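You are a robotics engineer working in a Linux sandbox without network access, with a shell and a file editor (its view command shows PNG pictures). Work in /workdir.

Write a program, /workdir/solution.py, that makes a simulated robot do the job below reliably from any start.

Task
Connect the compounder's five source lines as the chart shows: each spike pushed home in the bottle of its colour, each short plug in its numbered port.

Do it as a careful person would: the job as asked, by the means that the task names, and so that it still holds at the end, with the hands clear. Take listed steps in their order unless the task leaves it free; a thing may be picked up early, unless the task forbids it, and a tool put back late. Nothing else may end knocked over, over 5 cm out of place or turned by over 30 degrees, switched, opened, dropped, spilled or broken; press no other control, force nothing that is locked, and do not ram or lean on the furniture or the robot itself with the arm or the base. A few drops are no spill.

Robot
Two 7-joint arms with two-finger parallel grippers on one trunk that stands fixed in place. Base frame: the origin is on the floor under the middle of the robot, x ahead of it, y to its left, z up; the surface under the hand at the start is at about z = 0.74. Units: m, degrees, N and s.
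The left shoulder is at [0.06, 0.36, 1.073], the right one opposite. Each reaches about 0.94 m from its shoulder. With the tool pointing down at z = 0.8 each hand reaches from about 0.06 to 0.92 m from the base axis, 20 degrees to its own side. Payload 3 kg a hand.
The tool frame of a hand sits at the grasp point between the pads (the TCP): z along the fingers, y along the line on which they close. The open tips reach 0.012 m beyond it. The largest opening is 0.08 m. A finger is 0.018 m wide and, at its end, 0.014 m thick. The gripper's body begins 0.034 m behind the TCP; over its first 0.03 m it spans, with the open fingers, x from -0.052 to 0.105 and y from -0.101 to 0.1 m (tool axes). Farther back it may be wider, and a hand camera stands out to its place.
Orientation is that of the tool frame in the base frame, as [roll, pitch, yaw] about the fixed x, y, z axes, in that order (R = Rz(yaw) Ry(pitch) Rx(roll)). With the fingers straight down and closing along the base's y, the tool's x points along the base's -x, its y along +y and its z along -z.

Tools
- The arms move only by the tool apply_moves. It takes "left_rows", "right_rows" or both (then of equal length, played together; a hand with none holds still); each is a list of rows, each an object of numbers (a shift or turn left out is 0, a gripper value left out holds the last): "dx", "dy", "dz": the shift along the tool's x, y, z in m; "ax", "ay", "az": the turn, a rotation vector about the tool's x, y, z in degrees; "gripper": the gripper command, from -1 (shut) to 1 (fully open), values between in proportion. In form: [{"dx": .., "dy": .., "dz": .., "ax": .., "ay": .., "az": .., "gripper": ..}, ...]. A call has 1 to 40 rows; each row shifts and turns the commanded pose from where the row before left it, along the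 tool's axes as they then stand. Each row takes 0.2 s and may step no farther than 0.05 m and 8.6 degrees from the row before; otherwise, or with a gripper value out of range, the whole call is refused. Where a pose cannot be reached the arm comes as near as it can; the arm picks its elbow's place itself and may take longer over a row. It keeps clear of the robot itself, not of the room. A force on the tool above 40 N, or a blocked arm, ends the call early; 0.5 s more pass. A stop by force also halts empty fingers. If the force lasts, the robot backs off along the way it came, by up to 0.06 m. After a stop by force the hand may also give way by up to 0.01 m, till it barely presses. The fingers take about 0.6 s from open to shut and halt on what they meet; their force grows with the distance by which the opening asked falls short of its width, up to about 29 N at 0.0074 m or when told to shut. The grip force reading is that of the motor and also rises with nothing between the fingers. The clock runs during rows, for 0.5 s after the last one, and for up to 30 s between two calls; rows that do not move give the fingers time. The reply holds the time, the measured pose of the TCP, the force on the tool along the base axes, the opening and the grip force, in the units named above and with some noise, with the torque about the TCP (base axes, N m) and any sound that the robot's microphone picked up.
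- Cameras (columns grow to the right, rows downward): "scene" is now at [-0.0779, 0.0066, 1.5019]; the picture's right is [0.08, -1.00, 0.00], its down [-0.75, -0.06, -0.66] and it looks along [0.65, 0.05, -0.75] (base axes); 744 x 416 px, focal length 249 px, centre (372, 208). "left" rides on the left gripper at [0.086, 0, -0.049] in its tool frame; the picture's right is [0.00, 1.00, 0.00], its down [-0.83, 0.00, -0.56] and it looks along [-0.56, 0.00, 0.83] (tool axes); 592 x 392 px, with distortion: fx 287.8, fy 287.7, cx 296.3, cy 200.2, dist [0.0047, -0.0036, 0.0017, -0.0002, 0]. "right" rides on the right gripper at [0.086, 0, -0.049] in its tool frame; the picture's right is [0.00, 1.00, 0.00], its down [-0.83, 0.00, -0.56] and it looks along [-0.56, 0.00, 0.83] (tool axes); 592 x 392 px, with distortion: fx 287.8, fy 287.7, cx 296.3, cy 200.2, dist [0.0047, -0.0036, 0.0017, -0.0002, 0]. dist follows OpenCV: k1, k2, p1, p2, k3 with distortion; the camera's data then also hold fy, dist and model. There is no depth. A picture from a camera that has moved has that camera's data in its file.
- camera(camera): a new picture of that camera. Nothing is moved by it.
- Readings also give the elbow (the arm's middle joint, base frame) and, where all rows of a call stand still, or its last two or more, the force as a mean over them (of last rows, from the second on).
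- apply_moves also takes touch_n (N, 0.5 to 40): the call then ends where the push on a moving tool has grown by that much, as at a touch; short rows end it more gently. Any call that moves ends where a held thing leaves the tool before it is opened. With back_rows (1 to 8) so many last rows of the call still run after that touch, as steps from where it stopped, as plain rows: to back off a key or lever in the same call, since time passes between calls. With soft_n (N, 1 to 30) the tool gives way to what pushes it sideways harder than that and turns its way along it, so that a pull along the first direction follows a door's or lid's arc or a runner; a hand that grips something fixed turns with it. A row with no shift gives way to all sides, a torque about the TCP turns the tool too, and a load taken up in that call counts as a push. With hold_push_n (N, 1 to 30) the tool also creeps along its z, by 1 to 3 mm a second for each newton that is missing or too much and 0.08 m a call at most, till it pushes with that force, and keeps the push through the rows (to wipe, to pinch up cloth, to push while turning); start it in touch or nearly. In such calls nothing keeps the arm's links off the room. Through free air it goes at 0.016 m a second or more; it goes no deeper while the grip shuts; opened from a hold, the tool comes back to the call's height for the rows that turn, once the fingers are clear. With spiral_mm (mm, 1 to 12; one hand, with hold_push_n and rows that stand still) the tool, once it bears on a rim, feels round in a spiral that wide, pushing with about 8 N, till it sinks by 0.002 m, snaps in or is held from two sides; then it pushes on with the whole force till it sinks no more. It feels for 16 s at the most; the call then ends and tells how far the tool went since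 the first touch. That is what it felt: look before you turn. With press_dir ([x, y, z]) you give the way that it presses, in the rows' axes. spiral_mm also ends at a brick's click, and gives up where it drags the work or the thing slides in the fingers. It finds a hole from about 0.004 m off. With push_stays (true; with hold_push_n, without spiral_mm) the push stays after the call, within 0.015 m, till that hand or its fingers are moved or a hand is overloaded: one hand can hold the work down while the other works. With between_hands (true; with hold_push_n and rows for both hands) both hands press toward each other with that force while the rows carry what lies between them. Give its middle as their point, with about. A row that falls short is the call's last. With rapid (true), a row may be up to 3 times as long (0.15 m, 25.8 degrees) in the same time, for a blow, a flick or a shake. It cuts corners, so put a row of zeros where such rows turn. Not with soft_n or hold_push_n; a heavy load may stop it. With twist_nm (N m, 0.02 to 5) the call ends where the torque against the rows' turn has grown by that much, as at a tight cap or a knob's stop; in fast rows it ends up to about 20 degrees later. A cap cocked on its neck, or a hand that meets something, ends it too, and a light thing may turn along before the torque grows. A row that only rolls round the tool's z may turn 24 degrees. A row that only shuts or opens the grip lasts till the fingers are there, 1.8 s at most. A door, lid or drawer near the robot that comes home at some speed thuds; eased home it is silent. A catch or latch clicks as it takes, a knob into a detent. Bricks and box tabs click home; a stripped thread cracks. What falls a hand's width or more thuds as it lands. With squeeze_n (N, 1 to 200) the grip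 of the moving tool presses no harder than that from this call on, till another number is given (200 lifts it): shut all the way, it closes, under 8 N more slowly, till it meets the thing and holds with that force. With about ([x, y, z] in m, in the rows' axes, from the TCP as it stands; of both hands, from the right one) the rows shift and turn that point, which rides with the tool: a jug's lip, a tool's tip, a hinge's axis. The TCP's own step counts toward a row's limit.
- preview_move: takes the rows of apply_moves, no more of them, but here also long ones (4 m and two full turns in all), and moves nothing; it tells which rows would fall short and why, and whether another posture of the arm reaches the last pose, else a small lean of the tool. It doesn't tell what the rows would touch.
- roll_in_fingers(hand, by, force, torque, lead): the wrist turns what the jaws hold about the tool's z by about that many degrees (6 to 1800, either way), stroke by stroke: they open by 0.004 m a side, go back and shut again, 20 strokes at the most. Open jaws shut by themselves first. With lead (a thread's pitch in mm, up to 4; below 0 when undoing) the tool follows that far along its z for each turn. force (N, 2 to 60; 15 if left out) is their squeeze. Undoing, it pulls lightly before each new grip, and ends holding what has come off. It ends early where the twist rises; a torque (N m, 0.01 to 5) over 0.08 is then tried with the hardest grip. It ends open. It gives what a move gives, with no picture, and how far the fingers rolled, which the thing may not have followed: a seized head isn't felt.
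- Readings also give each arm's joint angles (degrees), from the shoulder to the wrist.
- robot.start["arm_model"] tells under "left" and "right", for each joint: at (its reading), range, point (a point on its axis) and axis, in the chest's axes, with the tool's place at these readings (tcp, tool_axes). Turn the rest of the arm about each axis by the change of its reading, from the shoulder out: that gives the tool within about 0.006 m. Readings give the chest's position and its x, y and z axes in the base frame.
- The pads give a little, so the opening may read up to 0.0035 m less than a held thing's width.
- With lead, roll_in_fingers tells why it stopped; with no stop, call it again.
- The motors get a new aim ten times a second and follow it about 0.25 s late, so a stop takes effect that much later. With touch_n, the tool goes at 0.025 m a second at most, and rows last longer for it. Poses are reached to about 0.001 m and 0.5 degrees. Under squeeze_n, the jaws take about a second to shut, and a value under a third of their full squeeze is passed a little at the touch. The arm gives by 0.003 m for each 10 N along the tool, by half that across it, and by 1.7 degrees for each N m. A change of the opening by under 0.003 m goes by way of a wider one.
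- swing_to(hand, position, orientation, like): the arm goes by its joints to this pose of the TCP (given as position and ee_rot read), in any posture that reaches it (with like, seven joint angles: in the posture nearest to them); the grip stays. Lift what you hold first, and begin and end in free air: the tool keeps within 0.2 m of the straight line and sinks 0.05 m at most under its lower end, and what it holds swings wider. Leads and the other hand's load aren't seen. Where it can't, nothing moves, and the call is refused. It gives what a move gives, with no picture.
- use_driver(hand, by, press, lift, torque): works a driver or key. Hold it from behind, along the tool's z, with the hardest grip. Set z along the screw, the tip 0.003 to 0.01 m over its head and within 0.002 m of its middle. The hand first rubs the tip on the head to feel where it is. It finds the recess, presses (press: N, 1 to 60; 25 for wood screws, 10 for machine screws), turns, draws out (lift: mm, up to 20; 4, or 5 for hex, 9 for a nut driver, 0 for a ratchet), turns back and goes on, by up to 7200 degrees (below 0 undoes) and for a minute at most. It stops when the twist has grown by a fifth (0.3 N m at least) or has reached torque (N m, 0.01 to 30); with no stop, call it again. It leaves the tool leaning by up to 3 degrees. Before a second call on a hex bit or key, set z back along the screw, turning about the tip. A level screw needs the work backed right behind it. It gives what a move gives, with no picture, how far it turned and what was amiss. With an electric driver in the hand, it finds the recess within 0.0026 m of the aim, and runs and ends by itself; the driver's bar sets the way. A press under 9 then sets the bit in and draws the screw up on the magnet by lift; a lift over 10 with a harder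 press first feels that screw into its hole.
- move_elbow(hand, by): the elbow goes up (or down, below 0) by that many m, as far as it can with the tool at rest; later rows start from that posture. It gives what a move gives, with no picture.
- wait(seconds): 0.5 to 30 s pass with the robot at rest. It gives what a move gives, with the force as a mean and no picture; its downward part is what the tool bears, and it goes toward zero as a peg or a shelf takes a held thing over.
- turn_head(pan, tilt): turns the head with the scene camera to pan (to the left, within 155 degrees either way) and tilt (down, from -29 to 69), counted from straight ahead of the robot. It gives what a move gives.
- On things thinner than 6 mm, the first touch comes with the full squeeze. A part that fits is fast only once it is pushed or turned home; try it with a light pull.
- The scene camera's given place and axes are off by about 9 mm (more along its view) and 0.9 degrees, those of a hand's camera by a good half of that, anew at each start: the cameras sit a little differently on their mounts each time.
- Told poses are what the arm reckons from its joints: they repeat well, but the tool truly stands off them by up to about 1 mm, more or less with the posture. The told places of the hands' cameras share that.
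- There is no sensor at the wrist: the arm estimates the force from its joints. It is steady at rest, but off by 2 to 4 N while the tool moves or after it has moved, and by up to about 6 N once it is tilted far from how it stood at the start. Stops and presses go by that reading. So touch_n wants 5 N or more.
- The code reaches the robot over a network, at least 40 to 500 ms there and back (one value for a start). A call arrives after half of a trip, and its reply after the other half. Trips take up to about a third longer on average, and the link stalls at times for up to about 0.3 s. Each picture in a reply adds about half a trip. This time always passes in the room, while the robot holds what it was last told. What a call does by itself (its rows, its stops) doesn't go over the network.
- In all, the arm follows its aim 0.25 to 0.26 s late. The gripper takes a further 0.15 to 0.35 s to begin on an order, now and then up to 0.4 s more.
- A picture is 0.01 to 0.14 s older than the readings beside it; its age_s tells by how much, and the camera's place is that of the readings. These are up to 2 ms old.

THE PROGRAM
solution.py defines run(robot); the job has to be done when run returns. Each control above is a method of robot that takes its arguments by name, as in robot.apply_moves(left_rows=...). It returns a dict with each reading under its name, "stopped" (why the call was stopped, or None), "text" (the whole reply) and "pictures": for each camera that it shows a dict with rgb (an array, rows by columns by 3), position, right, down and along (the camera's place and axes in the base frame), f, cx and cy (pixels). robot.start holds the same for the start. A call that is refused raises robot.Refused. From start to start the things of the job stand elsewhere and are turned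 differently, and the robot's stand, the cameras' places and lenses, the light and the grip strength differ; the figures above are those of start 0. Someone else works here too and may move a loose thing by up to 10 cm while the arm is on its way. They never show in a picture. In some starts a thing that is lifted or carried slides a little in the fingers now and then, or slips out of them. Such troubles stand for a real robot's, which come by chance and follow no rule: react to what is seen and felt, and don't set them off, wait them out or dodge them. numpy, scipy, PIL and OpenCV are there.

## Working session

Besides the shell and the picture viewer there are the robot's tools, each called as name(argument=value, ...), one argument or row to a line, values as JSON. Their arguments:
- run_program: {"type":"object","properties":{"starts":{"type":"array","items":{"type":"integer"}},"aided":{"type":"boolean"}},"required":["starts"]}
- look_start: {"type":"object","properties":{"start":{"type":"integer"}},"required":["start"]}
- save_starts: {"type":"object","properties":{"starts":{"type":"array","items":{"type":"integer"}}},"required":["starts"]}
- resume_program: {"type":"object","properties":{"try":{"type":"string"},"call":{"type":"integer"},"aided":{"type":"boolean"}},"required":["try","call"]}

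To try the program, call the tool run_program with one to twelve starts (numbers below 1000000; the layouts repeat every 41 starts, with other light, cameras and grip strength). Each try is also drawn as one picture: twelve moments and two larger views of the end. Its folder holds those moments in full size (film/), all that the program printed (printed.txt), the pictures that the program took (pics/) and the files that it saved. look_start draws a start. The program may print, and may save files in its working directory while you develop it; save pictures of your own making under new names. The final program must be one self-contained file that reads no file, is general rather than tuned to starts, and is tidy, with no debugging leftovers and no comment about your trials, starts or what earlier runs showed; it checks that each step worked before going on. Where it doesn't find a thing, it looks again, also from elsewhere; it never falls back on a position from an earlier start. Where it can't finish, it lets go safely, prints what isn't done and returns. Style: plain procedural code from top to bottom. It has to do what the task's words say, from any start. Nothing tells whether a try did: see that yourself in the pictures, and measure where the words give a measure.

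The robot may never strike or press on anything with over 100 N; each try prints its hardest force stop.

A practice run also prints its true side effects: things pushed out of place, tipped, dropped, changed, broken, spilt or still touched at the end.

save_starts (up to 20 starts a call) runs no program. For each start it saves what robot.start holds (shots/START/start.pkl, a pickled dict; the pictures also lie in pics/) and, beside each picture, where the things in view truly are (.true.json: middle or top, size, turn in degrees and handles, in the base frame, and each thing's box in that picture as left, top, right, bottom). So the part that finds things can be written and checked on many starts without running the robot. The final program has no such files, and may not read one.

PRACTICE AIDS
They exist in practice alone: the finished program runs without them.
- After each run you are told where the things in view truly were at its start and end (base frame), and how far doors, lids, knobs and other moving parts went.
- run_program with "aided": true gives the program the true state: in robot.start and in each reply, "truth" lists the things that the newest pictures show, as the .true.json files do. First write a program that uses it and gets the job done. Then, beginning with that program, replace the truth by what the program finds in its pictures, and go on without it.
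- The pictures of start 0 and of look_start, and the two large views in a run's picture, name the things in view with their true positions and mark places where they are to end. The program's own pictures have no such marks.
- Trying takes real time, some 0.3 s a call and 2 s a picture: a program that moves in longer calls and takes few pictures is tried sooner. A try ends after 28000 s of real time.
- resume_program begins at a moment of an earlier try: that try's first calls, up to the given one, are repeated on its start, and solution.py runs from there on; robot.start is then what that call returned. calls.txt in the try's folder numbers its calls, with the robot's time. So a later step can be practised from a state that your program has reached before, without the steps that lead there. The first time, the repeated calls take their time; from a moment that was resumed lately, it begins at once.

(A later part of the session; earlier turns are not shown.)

View /workdir/v/a.png

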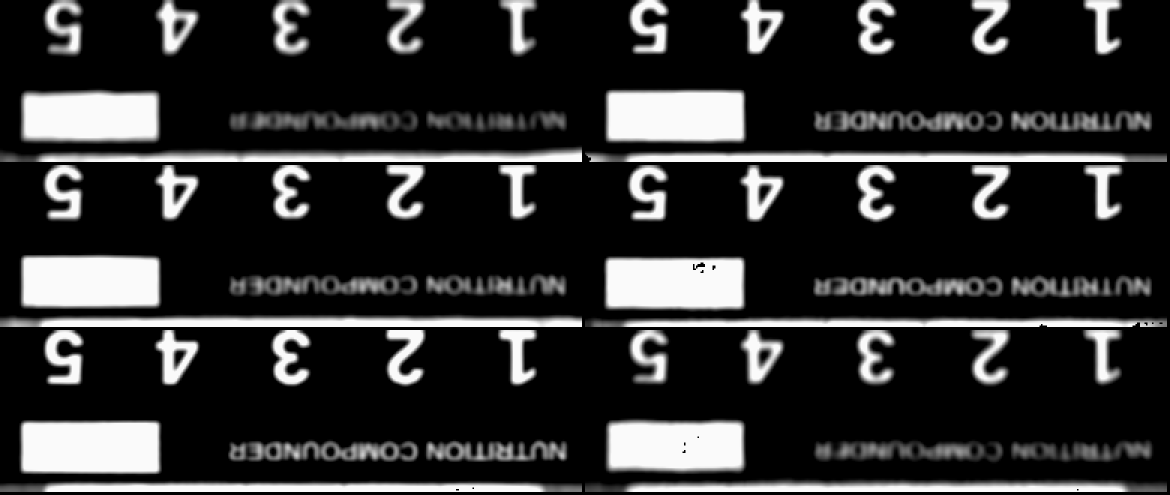

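```bash
cd /workdir; ls; wc -l src/*.py dev/*.py; cat src/a_base.py src/b_arm.py
```

```text
__pycache__
dev
pics
runs
shots
solution.py
src
start0
v
   127 src/a_base.py
   227 src/b_arm.py
   252 src/c_unit.py
   189 src/d_map.py
   281 src/e_plan.py
   216 src/f_work.py
   105 src/z_main.py
    81 dev/dbg.py
    22 dev/e1.py
    13 dev/e10.py
    12 dev/e11.py
    12 dev/e12.py
    26 dev/e13.py
    26 dev/e2.py
    22 dev/e3.py
    17 dev/e4.py
    12 dev/e5.py
    29 dev/e6.py
    15 dev/e7.py
    18 dev/e8.py
    11 dev/e9.py
     4 dev/ed.py
    34 dev/env.py
    25 dev/geo.py
    34 dev/geo2.py
    13 dev/geo3.py
    16 dev/jump.py
    36 dev/kin.py
    36 dev/kin2.py
    63 dev/lib0.py
    70 dev/lib1.py
    46 dev/lib2.py
    11 dev/mont.py
    10 dev/mv.py
     8 dev/sh.py
    14 dev/t1.py
    19 dev/t2.py
    17 dev/t3.py
    27 dev/t4.py
    16 dev/t5.py
    20 dev/vw.py
     8 dev/zoom.py
  2240 total
"""Connect the compounder's five source lines as its chart shows.

The program finds the compounder, reads the chart and the bottle caps, and
calibrates both hand cameras on the ports. It seats all plugs first, laying
each spike end out on the free table, and then seats the spikes.
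"""
import warnings

import cv2
import numpy as np
from scipy import ndimage
from scipy.optimize import least_squares, minimize
from scipy.sparse.csgraph import dijkstra, minimum_spanning_tree
from scipy.spatial import cKDTree
from scipy.spatial.distance import cdist
from scipy.spatial.transform import Rotation

HANDS = ("left", "right")
SIDE = {"left": 1, "right": -1}
UP = np.array([0.0, 0.0, 1.0])
TABLE = 0.74
FINGERTIP = 0.012           # how far the tips reach beyond the TCP

# Heights of the TCP.
GRASP_Z = TABLE + FINGERTIP + 0.002
LOOK_Z = TABLE + 0.125      # for the last look before a grasp
HOVER_Z = TABLE + 0.22      # clears the bottles
TRAVEL_Z = TABLE + 0.32     # clears everything on the table
CARRY_Z = TABLE + 0.48      # a line that is held by its plug hangs free

# Joint angles, about, of an arm in front of the compounder with its fingers level and down.
LEVEL_POSTURE = np.array([60.0, 60.0, -40.0, 95.0, -125.0, 43.0, 0.0])
DOWN_POSTURE = np.array([20.0, 0.0, 10.0, 120.0, 0.0, 50.0, 30.0])

# The compounder, measured from the middle of its front face.
PITCH = 0.057
PORT_Z = TABLE + 0.031
HOUSING_Z = TABLE + 0.062
CAP_Z = TABLE + 0.126
BOTTLE_DEPTH = 0.124
HOUSING_DEPTH = 0.09
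UNIT_DEPTH = 0.16
UNIT_HALF_WIDTH = 0.15
SLOTS = np.arange(2, -3, -1) * PITCH        # ports and bottles, from left to right

# The lines. A connector's place is the middle of its coloured body.
LINE = 0.5
BODY = 0.027
AXIS_Z = {"plug": TABLE + 0.0065, "spike": TABLE + 0.0075}
WIDTH = {"plug": 0.015, "spike": 0.017}
TIP = {"plug": 0.0215, "spike": 0.0395}     # how far the pin's tip is ahead of the place
HOME = {"plug": 0.0124, "spike": 0.019}     # how far the place is from the face or the cap when home
GRIP_BACK = {"plug": 0.003, "spike": 0.0}   # how far behind the place the fingers hold it
PUSH = {"plug": 18.0, "spike": 22.0}
HUES = {"red": 30.0, "yellow": 75.0, "green": 162.0, "blue": 247.0, "purple": 310.0}

# The map of the table: rows run along x, columns along y.
CELL = 0.002
FINE = 0.00075              # the cell of the view of the housing's top
MAP_ORIGIN = np.array([0.1, -0.9])
MAP_SHAPE = (500, 900)

state = {}


class Setback(Exception):
    """A step did not work out; the caller tidies up and tries again."""


# ---------------------------------------------------------------- geometry

def toward(yaw):
    """Level unit vector(s) for heading(s) in degrees."""
    angle = np.radians(yaw)
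    return np.stack([np.cos(angle), np.sin(angle), np.zeros_like(angle)], -1)


def bearing(vector):
    return np.degrees(np.arctan2(vector[..., 1], vector[..., 0]))


def at_height(point, z):
    return np.asarray(point) * [1.0, 1.0, 0.0] + np.asarray(z)[..., None] * UP


def level_distance(first, second):
    return np.linalg.norm((first - second)[..., :2], axis=-1)


def angle_between(first, second):
    return np.abs((first - second + 180.0) % 360.0 - 180.0)


def tool(yaw, tilt=0.0):
    """Tool axes with the fingers down, leaning by tilt toward yaw, and the camera trailing."""
    angles = np.stack(np.broadcast_arrays(yaw, 180.0 - np.asarray(tilt)), -1)
    return Rotation.from_euler("ZY", angles, degrees=True).as_matrix()


def level_tool(yaw):
    """Tool axes with the fingers level toward yaw and the camera on top."""
    return tool(yaw + 180.0, -90.0)


def in_base(frame, ahead, left, z):
    """Point(s) so far ahead and to the left of a frame on the table, which is (x, y, yaw)."""
    x, y, yaw = frame
    cos, sin = np.cos(np.radians(yaw)), np.sin(np.radians(yaw))
    return np.stack(np.broadcast_arrays(x + ahead * cos - left * sin, y + ahead * sin + left * cos, z), -1)


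def in_frame(frame, points):
    """How far points lie ahead and to the left of a frame on the table."""
    x, y, yaw = frame
    cos, sin = np.cos(np.radians(yaw)), np.sin(np.radians(yaw))
    dx, dy = points[..., 0] - x, points[..., 1] - y
    return dx * cos + dy * sin, dy * cos - dx * sin


def frames(points, yaws):
    """A column of frames, to be used with a row of offsets or points."""
    return points[:, :1], points[:, 1:2], yaws[:, None]


def on_unit(depth, side, z):
    """Point(s) so far behind the compounder's face and to the left of its middle."""
    return in_base(state["unit"], depth, side, z)

# ---------------------------------------------------------------- arm model

def forward(hand, angles):
    """TCP, tool axes, joint points and joint axes for each row of joint angles."""
    model = state["model"][hand]
    turn = np.tile(state["chest_axes"], (len(angles), 1, 1))
    shift = np.tile(state["chest"], (len(angles), 1))
    points, axes = [], []
    for i in range(7):
        axis, point = np.array(model["axis"][i]), np.array(model["point"][i])
        points.append(turn @ point + shift)
        axes.append(turn @ axis)
        joint = Rotation.from_rotvec(np.outer(angles[:, i] - model["at"][i], axis), degrees=True).as_matrix()
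        shift = shift + np.einsum("nij,nj->ni", turn, point - joint @ point)
        turn = turn @ joint
    return (turn @ np.array(model["tcp"]) + shift, turn @ np.array(model["tool_axes"]).T,
            np.stack(points, 1), np.stack(axes, 1))


def inverse(hand, position, orientation, seeds):
    """Joint angles near each seed, and their room to the joint limits (below 0: no solution)."""
    low, high = np.array(state["model"][hand]["range"]).T
    angles = np.clip(np.atleast_2d(seeds).astype(float), low, high)
    for _ in range(25):
        tcp, axes, points, joint_axes = forward(hand, angles)
        twist = Rotation.from_matrix(orientation @ axes.transpose(0, 2, 1)).as_rotvec()
        error = np.hstack([position - tcp, 0.3 * twist])
        jacobian = np.concatenate([np.cross(joint_axes, tcp[:, None] - points), 0.3 * joint_axes], 2)
        damped = jacobian.transpose(0, 2, 1) @ jacobian + 1e-4 * np.eye(6)
        change = (jacobian @ np.linalg.solve(damped, error[..., None]))[..., 0]
        change *= np.minimum(1.0, 0.4 / (np.abs(change).max(1, keepdims=True) + 1e-9))
        angles = np.clip(angles + np.degrees(change), low, high)
    solved = (np.linalg.norm(error, axis=1) < 5e-4) & (points[:, 3, 2] > TABLE + 0.28)
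    return angles, np.where(solved, np.minimum(angles - low, high - angles).min(1), -1.0)


def shoulder(hand):
    return state["chest"] + [0.06, 0.36 * SIDE[hand], 0.0]


def shoulder_bearing(hand, position):
    return bearing(position - shoulder(hand))


def wrist_turn(hand, position, yaw):
    """Reading of the last joint, about, for a hand that points down with this heading."""
    turn = SIDE[hand] * (yaw - shoulder_bearing(hand, position))
    return (turn + 225.0) % 360.0 - 225.0


def downward_posture(hand, positions, yaws, tilt=0.0):
    """Elbow-up joint angles for downward poses, and their room to the joint limits."""
    positions = np.atleast_2d(positions)
    yaws = np.broadcast_to(yaws, len(positions))
    seeds = np.tile([0.0, 20.0, 0.0, 100.0, 0.0, 55.0, 0.0], (len(positions), 1))
    seeds[:, 0] = -SIDE[hand] * shoulder_bearing(hand, positions)
    seeds[:, 6] = wrist_turn(hand, positions, yaws)
    return inverse(hand, positions, tool(yaws, tilt), seeds)


def within_reach(hand, positions, yaws, spare=0.0, spare_turn=0.0):
    """Whether a hand that points down reaches poses with its joints well inside their ranges, and so much to spare."""
    stretch = np.hypot(level_distance(positions, shoulder(hand)) - 0.088, positions[..., 2] + 0.207 - shoulder(hand)[2])
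    return (np.abs(stretch - 0.494) < 0.222 - spare) & (np.abs(wrist_turn(hand, positions, yaws) + 45.0) < 154.0 - spare_turn)


# ---------------------------------------------------------------- moving

def keep(reply):
    """Note a reply's readings and sounds."""
    state["reading"] = reply
    state["sounds"] += [line for line in reply["text"].splitlines() if line.startswith("heard")]
    return reply


def heard(word, since):
    return any(word in line for line in state["sounds"][since:])


def pose(hand):
    reading = state["reading"]
    return (np.array(reading[hand + "_position"]),
            Rotation.from_euler("xyz", reading[hand + "_ee_rot"], degrees=True).as_matrix())


def heading(hand):
    """The way in which a connector points that a downward hand holds."""
    return bearing(pose(hand)[1][:, 1]) - 90.0


def opening(hand):
    return state["reading"][hand + "_opening"]


def joints(hand):
    return np.array(state["reading"][hand + "_joint angles"])


def send(hand, rows, **options):
    return keep(state["robot"].apply_moves(**{hand + "_rows": rows}, **options))


def gripper_value(width):
    return float(np.clip(width / 0.04 - 1.0, -1.0, 1.0))


def grip(hand, width):
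    """Open or close the fingers. True if nothing stopped the hand."""
    return not send(hand, [{"gripper": gripper_value(width)}])["stopped"]


def follow(hand, positions, orientations, width=None, **options):
    """Go through these poses, a row each. True if nothing stopped the hand."""
    position, orientation = pose(hand)
    rows = []
    for next_position, next_orientation in zip(positions, orientations):
        shift = orientation.T @ (next_position - position)
        turn = Rotation.from_matrix(orientation.T @ next_orientation).as_rotvec(degrees=True)
        rows.append(dict(zip(("dx", "dy", "dz", "ax", "ay", "az"), map(float, (*shift, *turn)))))
        position, orientation = next_position, next_orientation
    if width is not None:
        rows[0]["gripper"] = gripper_value(width)
    return not any(send(hand, rows[i:i + 40], **options)["stopped"] for i in range(0, len(rows), 40))


def slide(hand, goal, orientation=None, step=0.02, width=None, **options):
    """Go straight to a pose by the shortest turn. True if nothing stopped the hand."""
    position, now = pose(hand)
    turn = np.zeros(3) if orientation is None else Rotation.from_matrix(now.T @ orientation).as_rotvec()
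    count = int(max(np.linalg.norm(goal - position) / step, np.degrees(np.linalg.norm(turn)) / 7.0)) + 1
    shares = np.arange(1, count + 1)[:, None] / count
    return follow(hand, position + shares * (goal - position),
                  now @ Rotation.from_rotvec(shares * turn).as_matrix(), width, **options)


def check_arrival(hand, unstopped, goal, tolerance=0.012):
    if not unstopped:
        raise Setback(f"the {hand} hand was stopped on its way")
    if np.linalg.norm(pose(hand)[0] - goal) > tolerance:
        raise Setback(f"the {hand} hand fell short of its goal")


def move(hand, goal, orientation=None, step=0.02, width=None):
    check_arrival(hand, slide(hand, goal, orientation, step, width), goal)


def travel(hand, points, yaws, tilt=0.0, step=0.045, ramp=1, width=None):
    """Take a downward hand through points with these headings, turning the way that the wrist has room for.

    The speed builds up and dies down over ramp rows, which keeps a hanging line from swinging.
    """
    position, now = pose(hand)
    yaw_now = heading(hand)
    tilt_now = np.degrees(np.arctan2(now[:, 2] @ toward(yaw_now), -now[2, 2]))
    roll = Rotation.from_matrix(tool(yaw_now, tilt_now).T @ now).as_rotvec()
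    path = np.vstack([position, points])
    expected = (SIDE[hand] * np.diff(np.r_[joints(hand)[6], wrist_turn(hand, path[1:], yaws)])
                + np.diff(shoulder_bearing(hand, path)))
    swings = expected + (np.diff(np.r_[yaw_now, yaws]) - expected + 180.0) % 360.0 - 180.0
    lean = np.hypot(tilt - tilt_now, np.degrees(np.linalg.norm(roll))) / len(swings)
    rows = np.maximum(np.linalg.norm(np.diff(path, axis=0), axis=1) / step, np.hypot(swings, lean) / 7.0) + 1e-6
    count = int(rows.sum()) + 1
    shares = np.cumsum(np.convolve(np.ones(count), np.ones(ramp))) / (count * ramp)
    marks = np.r_[0.0, np.cumsum(rows)] / rows.sum()
    x, y, z, swing, share = (np.interp(shares, marks, values) for values in
                             (*path.T, np.r_[0.0, np.cumsum(swings)], np.linspace(0.0, 1.0, len(path))))
    orientations = (tool(yaw_now + swing, tilt_now + share * (tilt - tilt_now))
                    @ Rotation.from_rotvec(np.outer(1.0 - share, roll)).as_matrix())
    check_arrival(hand, follow(hand, np.stack([x, y, z], 1), orientations, width), path[-1])


def fly(hand, goal, yaw, **options):
    travel(hand, goal[None], np.array([yaw]), **options)


def rise(hand, z, step=0.04):
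    """Go straight up to a height, as far as the arm reaches."""
    position = pose(hand)[0]
    if position[2] < z - 0.005:
        slide(hand, at_height(position, z), step=step)


def change_posture(hand, goal, orientation, angles, stages=1):
    """Swing the arm to a pose in the given posture; more stages keep the TCP nearer the straight line."""
    start, start_angles = pose(hand)[0], joints(hand)
    for share in np.arange(1, stages + 1) / stages:
        position = start + share * (goal - start)
        like = start_angles + share * (angles - start_angles)
        axes = orientation if share == 1 else forward(hand, like[None])[1][0]
        like = inverse(hand, position, axes, like)[0][0]
        with warnings.catch_warnings():
            warnings.simplefilter("ignore")         # a level hand is a gimbal lock of these angles
            euler = Rotation.from_matrix(axes).as_euler("xyz", degrees=True)
        reply = keep(state["robot"].swing_to(hand=hand, position=position.tolist(),
                                             orientation=euler.tolist(), like=like.tolist()))
        check_arrival(hand, not reply["stopped"], position)


def elbow_drift(hand):
    """How far the upper arm has rolled; it wanders as the rows go by."""
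    return abs(joints(hand)[2])


def lift_elbow(hand, stages=2):
    """Bring the elbow back above a hand that points down, if it has wandered."""
    if elbow_drift(hand) > 30.0:
        position, yaw = pose(hand)[0], heading(hand)
        change_posture(hand, position, tool(yaw), downward_posture(hand, position, yaw)[0][0], stages)


def park(hand):
    """Put a hand out of the way at its own side."""
    place = np.array([0.44, 0.74 * SIDE[hand], TRAVEL_Z + 0.04])
    if np.linalg.norm(pose(hand)[0] - place) > 0.02:
        rise(hand, TRAVEL_Z)
        fly(hand, place, 30.0 * SIDE[hand])
    lift_elbow(hand, stages=1)


def use(hand):
    """Go on with this hand: park the other, and take the compounder to be where this one measured it."""
    park(HANDS[hand == "left"])
    if elbow_drift(hand) > 60.0:
        park(hand)
    state["hand"] = hand
    state["unit"] = state["units"].get(hand, state["unit"])
```

```bash
cd /workdir; cat src/c_unit.py
```

```text
# ---------------------------------------------------------------- pictures

def take(camera):
    """A new picture, with its colours balanced on its greys."""
    shot = dict(state["robot"].camera(camera=camera)["pictures"][camera], camera=camera)
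    return balanced(shot)


def balanced(shot):
    image = np.asarray(shot["rgb"], np.float32)
    pixels = image[::4, ::4].reshape(-1, 3)
    pixels = pixels[pixels.mean(1) > 40.0]
    grey = np.median(pixels, 0)
    for _ in range(2):
        scaled = pixels / grey
        tint = np.ptp(scaled, axis=1) / scaled.mean(1)
        grey = np.median(pixels[tint <= np.median(tint)], 0)
    return dict(shot, image=image / grey)


def camera_pose(shot, mount=None):
    """Place and axes (right, down, along as columns) of the camera, corrected for how it sits on its mount."""
    mount = state["mount"][shot["camera"]] if mount is None else mount
    axes = np.array([shot["right"], shot["down"], shot["along"]]).T
    return np.array(shot["position"]) + axes @ mount[:3], axes @ Rotation.from_rotvec(mount[3:]).as_matrix()


def project(shot, points, mount=None):
    """Pixels (column, row) of points in the base frame."""
    place, axes = camera_pose(shot, mount)
    local = (points - place) @ axes
    depth = np.maximum(local[..., 2], 1e-3)
    x, y = np.clip(local[..., 0] / depth, -3.0, 3.0), np.clip(local[..., 1] / depth, -3.0, 3.0)
    k1, k2, p1, p2, k3 = shot.get("dist", [0.0] * 5)
    r2 = np.minimum(x * x + y * y, 2.0)
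    gain = 1.0 + r2 * (k1 + r2 * (k2 + r2 * k3))
    return np.stack([shot["f"] * (x * gain + 2 * p1 * x * y + p2 * (r2 + 2 * x * x)) + shot["cx"],
                     shot.get("fy", shot["f"]) * (y * gain + p1 * (r2 + 2 * y * y) + 2 * p2 * x * y) + shot["cy"]], -1)


def sample(image, pixels, outside=0.0):
    """Values of an image at an array of pixels (rows by columns by 2)."""
    return cv2.remap(image, pixels.astype(np.float32), None, cv2.INTER_LINEAR,
                     borderMode=cv2.BORDER_CONSTANT, borderValue=(outside,) * 4)


def chroma(image):
    """Strength and hue (degrees) of the colour of each pixel."""
    red, green, blue = np.moveaxis(image, -1, 0)
    light = image.mean(-1) + 0.15
    a, b = (red - green) * 0.866 / light, ((red + green) / 2 - blue) / light
    return np.hypot(a, b), np.degrees(np.arctan2(b, a))


def colour_maps(image, narrower_than=None):
    """For each colour of the lines, how strongly each pixel has it; on request only in narrow things."""
    strength, hue = chroma(image)
    if narrower_than:
        strength = cv2.morphologyEx(strength, cv2.MORPH_TOPHAT, np.ones((narrower_than,) * 2, np.uint8))
    nearest = np.argmin([angle_between(hue, own) for own in HUES.values()], 0)
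    return {colour: np.where(nearest == i, strength, 0.0).astype(np.float32) for i, colour in enumerate(HUES)}


# ---------------------------------------------------------------- compounder and chart

def search_unit(shot, xs, ys, yaws):
    """The pose on this grid where a picture looks most like the compounder, and how much."""
    light = np.log(cv2.GaussianBlur(shot["image"].mean(2), (0, 0), 0.8) + 0.05)
    strength = cv2.GaussianBlur(chroma(shot["image"])[0], (0, 0), 1.5)
    gaps = np.array([-2.45, -1.5, -0.5, 0.5, 1.5, 2.45]) * PITCH
    x, y = (grid.reshape(-1, 1) for grid in np.meshgrid(xs, ys))
    best = (-np.inf, None)
    for yaw in yaws:
        def at(image, depth, side, z):
            return sample(image, project(shot, in_base((x, y, yaw), depth, side, z)), -1.0)
        face = np.maximum(at(light, 0.0, gaps, PORT_Z - 0.016), at(light, 0.0, gaps, PORT_Z + 0.016))
        dark = face.mean(1)
        top = at(light, 0.014, gaps, HOUSING_Z) - face
        table = at(light, -0.02, gaps, TABLE) - face
        ends = at(light, 0.0, np.array([-1.0, 1.0]) * (UNIT_HALF_WIDTH + 0.03), PORT_Z - 0.016).min(1) - dark
        rings = (at(light, 0.0, SLOTS + 0.006, PORT_Z) + at(light, 0.0, SLOTS - 0.006, PORT_Z)).mean(1) / 2 - dark
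        bottles = np.minimum(at(strength, BOTTLE_DEPTH - 0.014, SLOTS, CAP_Z - 0.006), 0.5).mean(1)
        score = (np.minimum(top, 1.5).mean(1) + np.minimum(top.min(1), 1.0) + np.minimum(table, 1.0).mean(1)
                 + np.minimum(ends, 0.7) + 2.0 * np.minimum(rings, 1.0) + 2.0 * bottles)
        i = score.argmax()
        if score[i] > best[0]:
            best = (score[i], np.array([x[i, 0], y[i, 0], yaw]))
    return best


def find_ring(shot, image, centre, across, along, radii, search):
    """The middle of a bright ring that lies near centre in the plane of two axes, or None."""
    cell = 0.00025

    def grid(half):
        steps = np.arange(-round(half / cell), round(half / cell) + 1) * cell
        return np.meshgrid(steps, steps)
    inner, outer, rim = radii
    a, b = grid(rim + search)
    patch = sample(image, project(shot, centre + a[..., None] * across + b[..., None] * along))
    radius = np.hypot(*grid(rim))
    ring = cv2.GaussianBlur(((radius > inner) & (radius < outer)).astype(np.float32), (0, 0), 2.5)
    match = cv2.matchTemplate(patch, ring, cv2.TM_CCOEFF_NORMED)
    _, score, _, (i, j) = cv2.minMaxLoc(match)
    if score < 0.75 or not (0 < i < len(match) - 1 and 0 < j < len(match) - 1):
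        return None
    return centre + (i * cell - search) * across + (j * cell - search) * along


def find_ports(shot, search):
    """Pixels of the open ports that a picture shows, by their place in the row."""
    across = toward(state["unit"][2] + 90.0)
    found = [find_ring(shot, shot["image"].mean(2), on_unit(0.0, side, PORT_Z), across, UP,
                       (0.0027, 0.01, 0.0115), search) for side in SLOTS]
    return {i: project(shot, point) for i, point in enumerate(found) if point is not None}


def look_at(hand, target, distance, yaw, tilt, width=None):
    """Point a hand's camera at a target from that distance and take a picture."""
    offset, along = state["lens"][hand]
    fly(hand, target - tool(yaw, tilt) @ (distance * along + offset), yaw, tilt=tilt, width=width)
    return take(hand)


def read_chart(shot):
    """Colours of the chart's rows from the top down, which is from port 1 on; None if they aren't clear."""
    cell = 0.002
    x, y, _ = on_unit(0.22, 0.0, 0.0)
    side, z = np.meshgrid(np.arange(0.3, -0.3, -cell), np.arange(TABLE + 0.4, TABLE + 0.04, -cell))
    maps = colour_maps(sample(shot["image"], project(shot, in_base((x, y, 0.0), 0.0, side, z))))
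    labels = {}
    for colour, strength in maps.items():
        block = cv2.GaussianBlur(cv2.blur(np.clip(strength - 0.1, 0.0, 0.3), (55, 13)), (0, 0), 1.5)
        if block.max() < 0.07:
            return None
        labels[colour] = np.array(np.unravel_index(block.argmax(), block.shape)) * cell
    order = sorted(labels, key=lambda colour: labels[colour][0])
    down, across = np.diff([labels[colour] for colour in order], axis=0).T
    stacked = down.min() > 0.6 * down.max() > 0.008 and np.abs(across).max() < 0.03
    return order if stacked else None


def find_unit_and_chart():
    """Roughly place the compounder and read the chart, with the head or else with a hand's camera."""
    def views():
        yield take("scene")
        for pan in (0.0, 12.0, -12.0):
            keep(state["robot"].turn_head(pan=pan, tilt=45.0))
            yield take("scene")
        for hand in HANDS:
            yield look_at(hand, np.array([0.75, 0.05 * SIDE[hand], CAP_Z]), 0.45, 0.0, 20.0)
            park(hand)
    for shot in views():
        score, state["unit"] = search_unit(shot, np.arange(0.4, 0.85, 0.006), np.arange(-0.35, 0.35, 0.006),
                                           np.arange(-32.0, 33.0, 4.0))
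        chart = read_chart(shot) if score > 4.3 else None
        if chart:
            return chart
    raise Setback("the compounder and its chart were not found")


def place_unit(shot):
    """Update the compounder's rough pose from a hand's picture. False if it doesn't show there."""
    unit = state["unit"]
    for span, steps, angle in ((0.1, 67, 6.0), (0.004, 9, 1.5)):
        shifts = np.linspace(-span, span, steps)
        score, unit = search_unit(shot, unit[0] + shifts, unit[1] + shifts, unit[2] + np.linspace(-angle, angle, 7))
    if score > 4.0:
        state["unit"] = unit
    return score > 4.0


def fit_mount(hand, sightings):
    """Fit a camera's mount and the compounder's pose to pictures of the ports; gives the misfit in pixels."""
    def misfit(values):
        errors = [project(shot, in_base(values[6:], 0.0, SLOTS[list(pixels)], PORT_Z), values[:6])
                  - list(pixels.values()) for shot, pixels in sightings if pixels]
        return np.concatenate([np.vstack(errors).ravel(), values[:3] / 0.015, values[3:6] / 0.025])
    fit = least_squares(misfit, np.r_[state["mount"][hand], state["unit"]], loss="soft_l1",
                        x_scale=[0.001] * 8 + [0.1])
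    state["mount"][hand], state["unit"] = fit.x[:6], fit.x[6:]
    return np.sqrt(np.mean(fit.fun ** 2))


def calibrate(hand):
    """Find how a hand's camera sits, and exactly where the compounder is. Gives the pictures taken."""
    use(hand)
    sightings = []
    views = [(0.0, 5.0, 0.28, 0.0), (-40.0, 10.0, 0.21, 0.0), (0.0, 24.0, 0.18, 0.0), (40.0, 10.0, 0.21, 0.0),
             (0.0, 24.0, 0.2, 0.08), (-25.0, 10.0, 0.24, 0.0), (25.0, 10.0, 0.24, 0.0), (0.0, 15.0, 0.22, 0.0)]
    for turn, tilt, distance, aim_above in views:
        shot = look_at(hand, on_unit(0.0, 0.0, PORT_Z + aim_above), distance, state["unit"][2] + turn, tilt)
        pixels = find_ports(shot, 0.018) if sightings or place_unit(shot) else {}
        if len(pixels) >= 3:
            sightings.append((shot, pixels))
            fit_mount(hand, sightings)
        if len(sightings) >= 5:
            sightings = [(shot, find_ports(shot, 0.004)) for shot, _ in sightings]
            if sum(len(pixels) for _, pixels in sightings) >= 15 and fit_mount(hand, sightings) < 1.0:
                state["units"][hand] = state["unit"]
                state["print"][hand] = housing_print(sightings[0][0], state["unit"], 0.0)
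                return [shot for shot, _ in sightings]
    raise Setback(f"the {hand} camera could not be calibrated on the ports")


def housing_print(shot, unit, margin, cell=FINE):
    """The dark print on the housing's top, and a margin round it, as seen from above if the compounder stands so."""
    depth, side = ((np.arange(round((length + 2 * margin) / cell)) + 0.5) * cell - margin for length in (0.081, 0.291))
    patch = sample(shot["image"], project(shot, in_base(unit, depth[:, None] + 0.0045, side - 0.1455, HOUSING_Z)))
    light = cv2.GaussianBlur(patch.max(2), (0, 0), 0.001 / cell)
    paper = cv2.morphologyEx(light, cv2.MORPH_CLOSE, np.ones((round(0.014 / cell) * 2 + 1,) * 2, np.uint8))
    ink = np.clip(1.0 - light / (paper + 0.01) - 0.1, 0.0, 0.5)
    return np.where((paper > 0.9) & (chroma(patch)[0] < 0.15), ink, 0.0).astype(np.float32)


def match_housing(shot, unit, margin, turns, cell):
    """The pose near unit at which the housing's print fits a picture best, and how well."""
    known = cv2.resize(state["print"][shot["camera"]], None, fx=FINE / cell, fy=FINE / cell, interpolation=cv2.INTER_AREA)
    best = (0.0, unit)
    for turn in turns:
        turned = unit + [0.0, 0.0, turn]
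        patch = housing_print(shot, turned, margin, cell)
        patch[::8, ::8] += 0.02         # keeps the score low where there is no print at all
        _, score, _, (i, j) = cv2.minMaxLoc(cv2.matchTemplate(patch, known, cv2.TM_CCOEFF_NORMED))
        if score > best[0]:
            best = (score, in_base(turned, j * cell - margin, i * cell - margin, turned[2]))
    return best


def find_housing(shot):
    """The compounder's pose by the print on its top; None if a picture doesn't show that."""
    fine = (0.006, np.linspace(-2.0, 2.0, 9), FINE)
    score, unit = match_housing(shot, state["unit"], *fine)
    if score < 0.5:
        rough = match_housing(shot, state["unit"], 0.12, np.arange(-30.0, 31.0, 2.5), 0.003)[1]
        score, unit = match_housing(shot, rough, *fine)
    DEBUG.append(score)
    return unit if score > 0.5 else None


def read_bottles(shots):
    """Colours of the bottles from left to right, by their caps and labels."""
    side = SLOTS[:, None] + np.tile([-0.006, 0.0, 0.006], 2)
    points = on_unit(BOTTLE_DEPTH - np.repeat([0.013, 0.021], 3), side, CAP_Z - np.repeat([0.005, 0.04], 3))
    votes = sum(np.array([strength.sum(1) for strength in colour_maps(sample(shot["image"], project(shot, points)))
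                         .values()]) for shot in shots)
    bottles = [list(HUES)[i] for i in votes.argmax(0)]
    if len(set(bottles)) < len(HUES):
        raise Setback("the bottles' colours could not be told apart")
    return bottles
```

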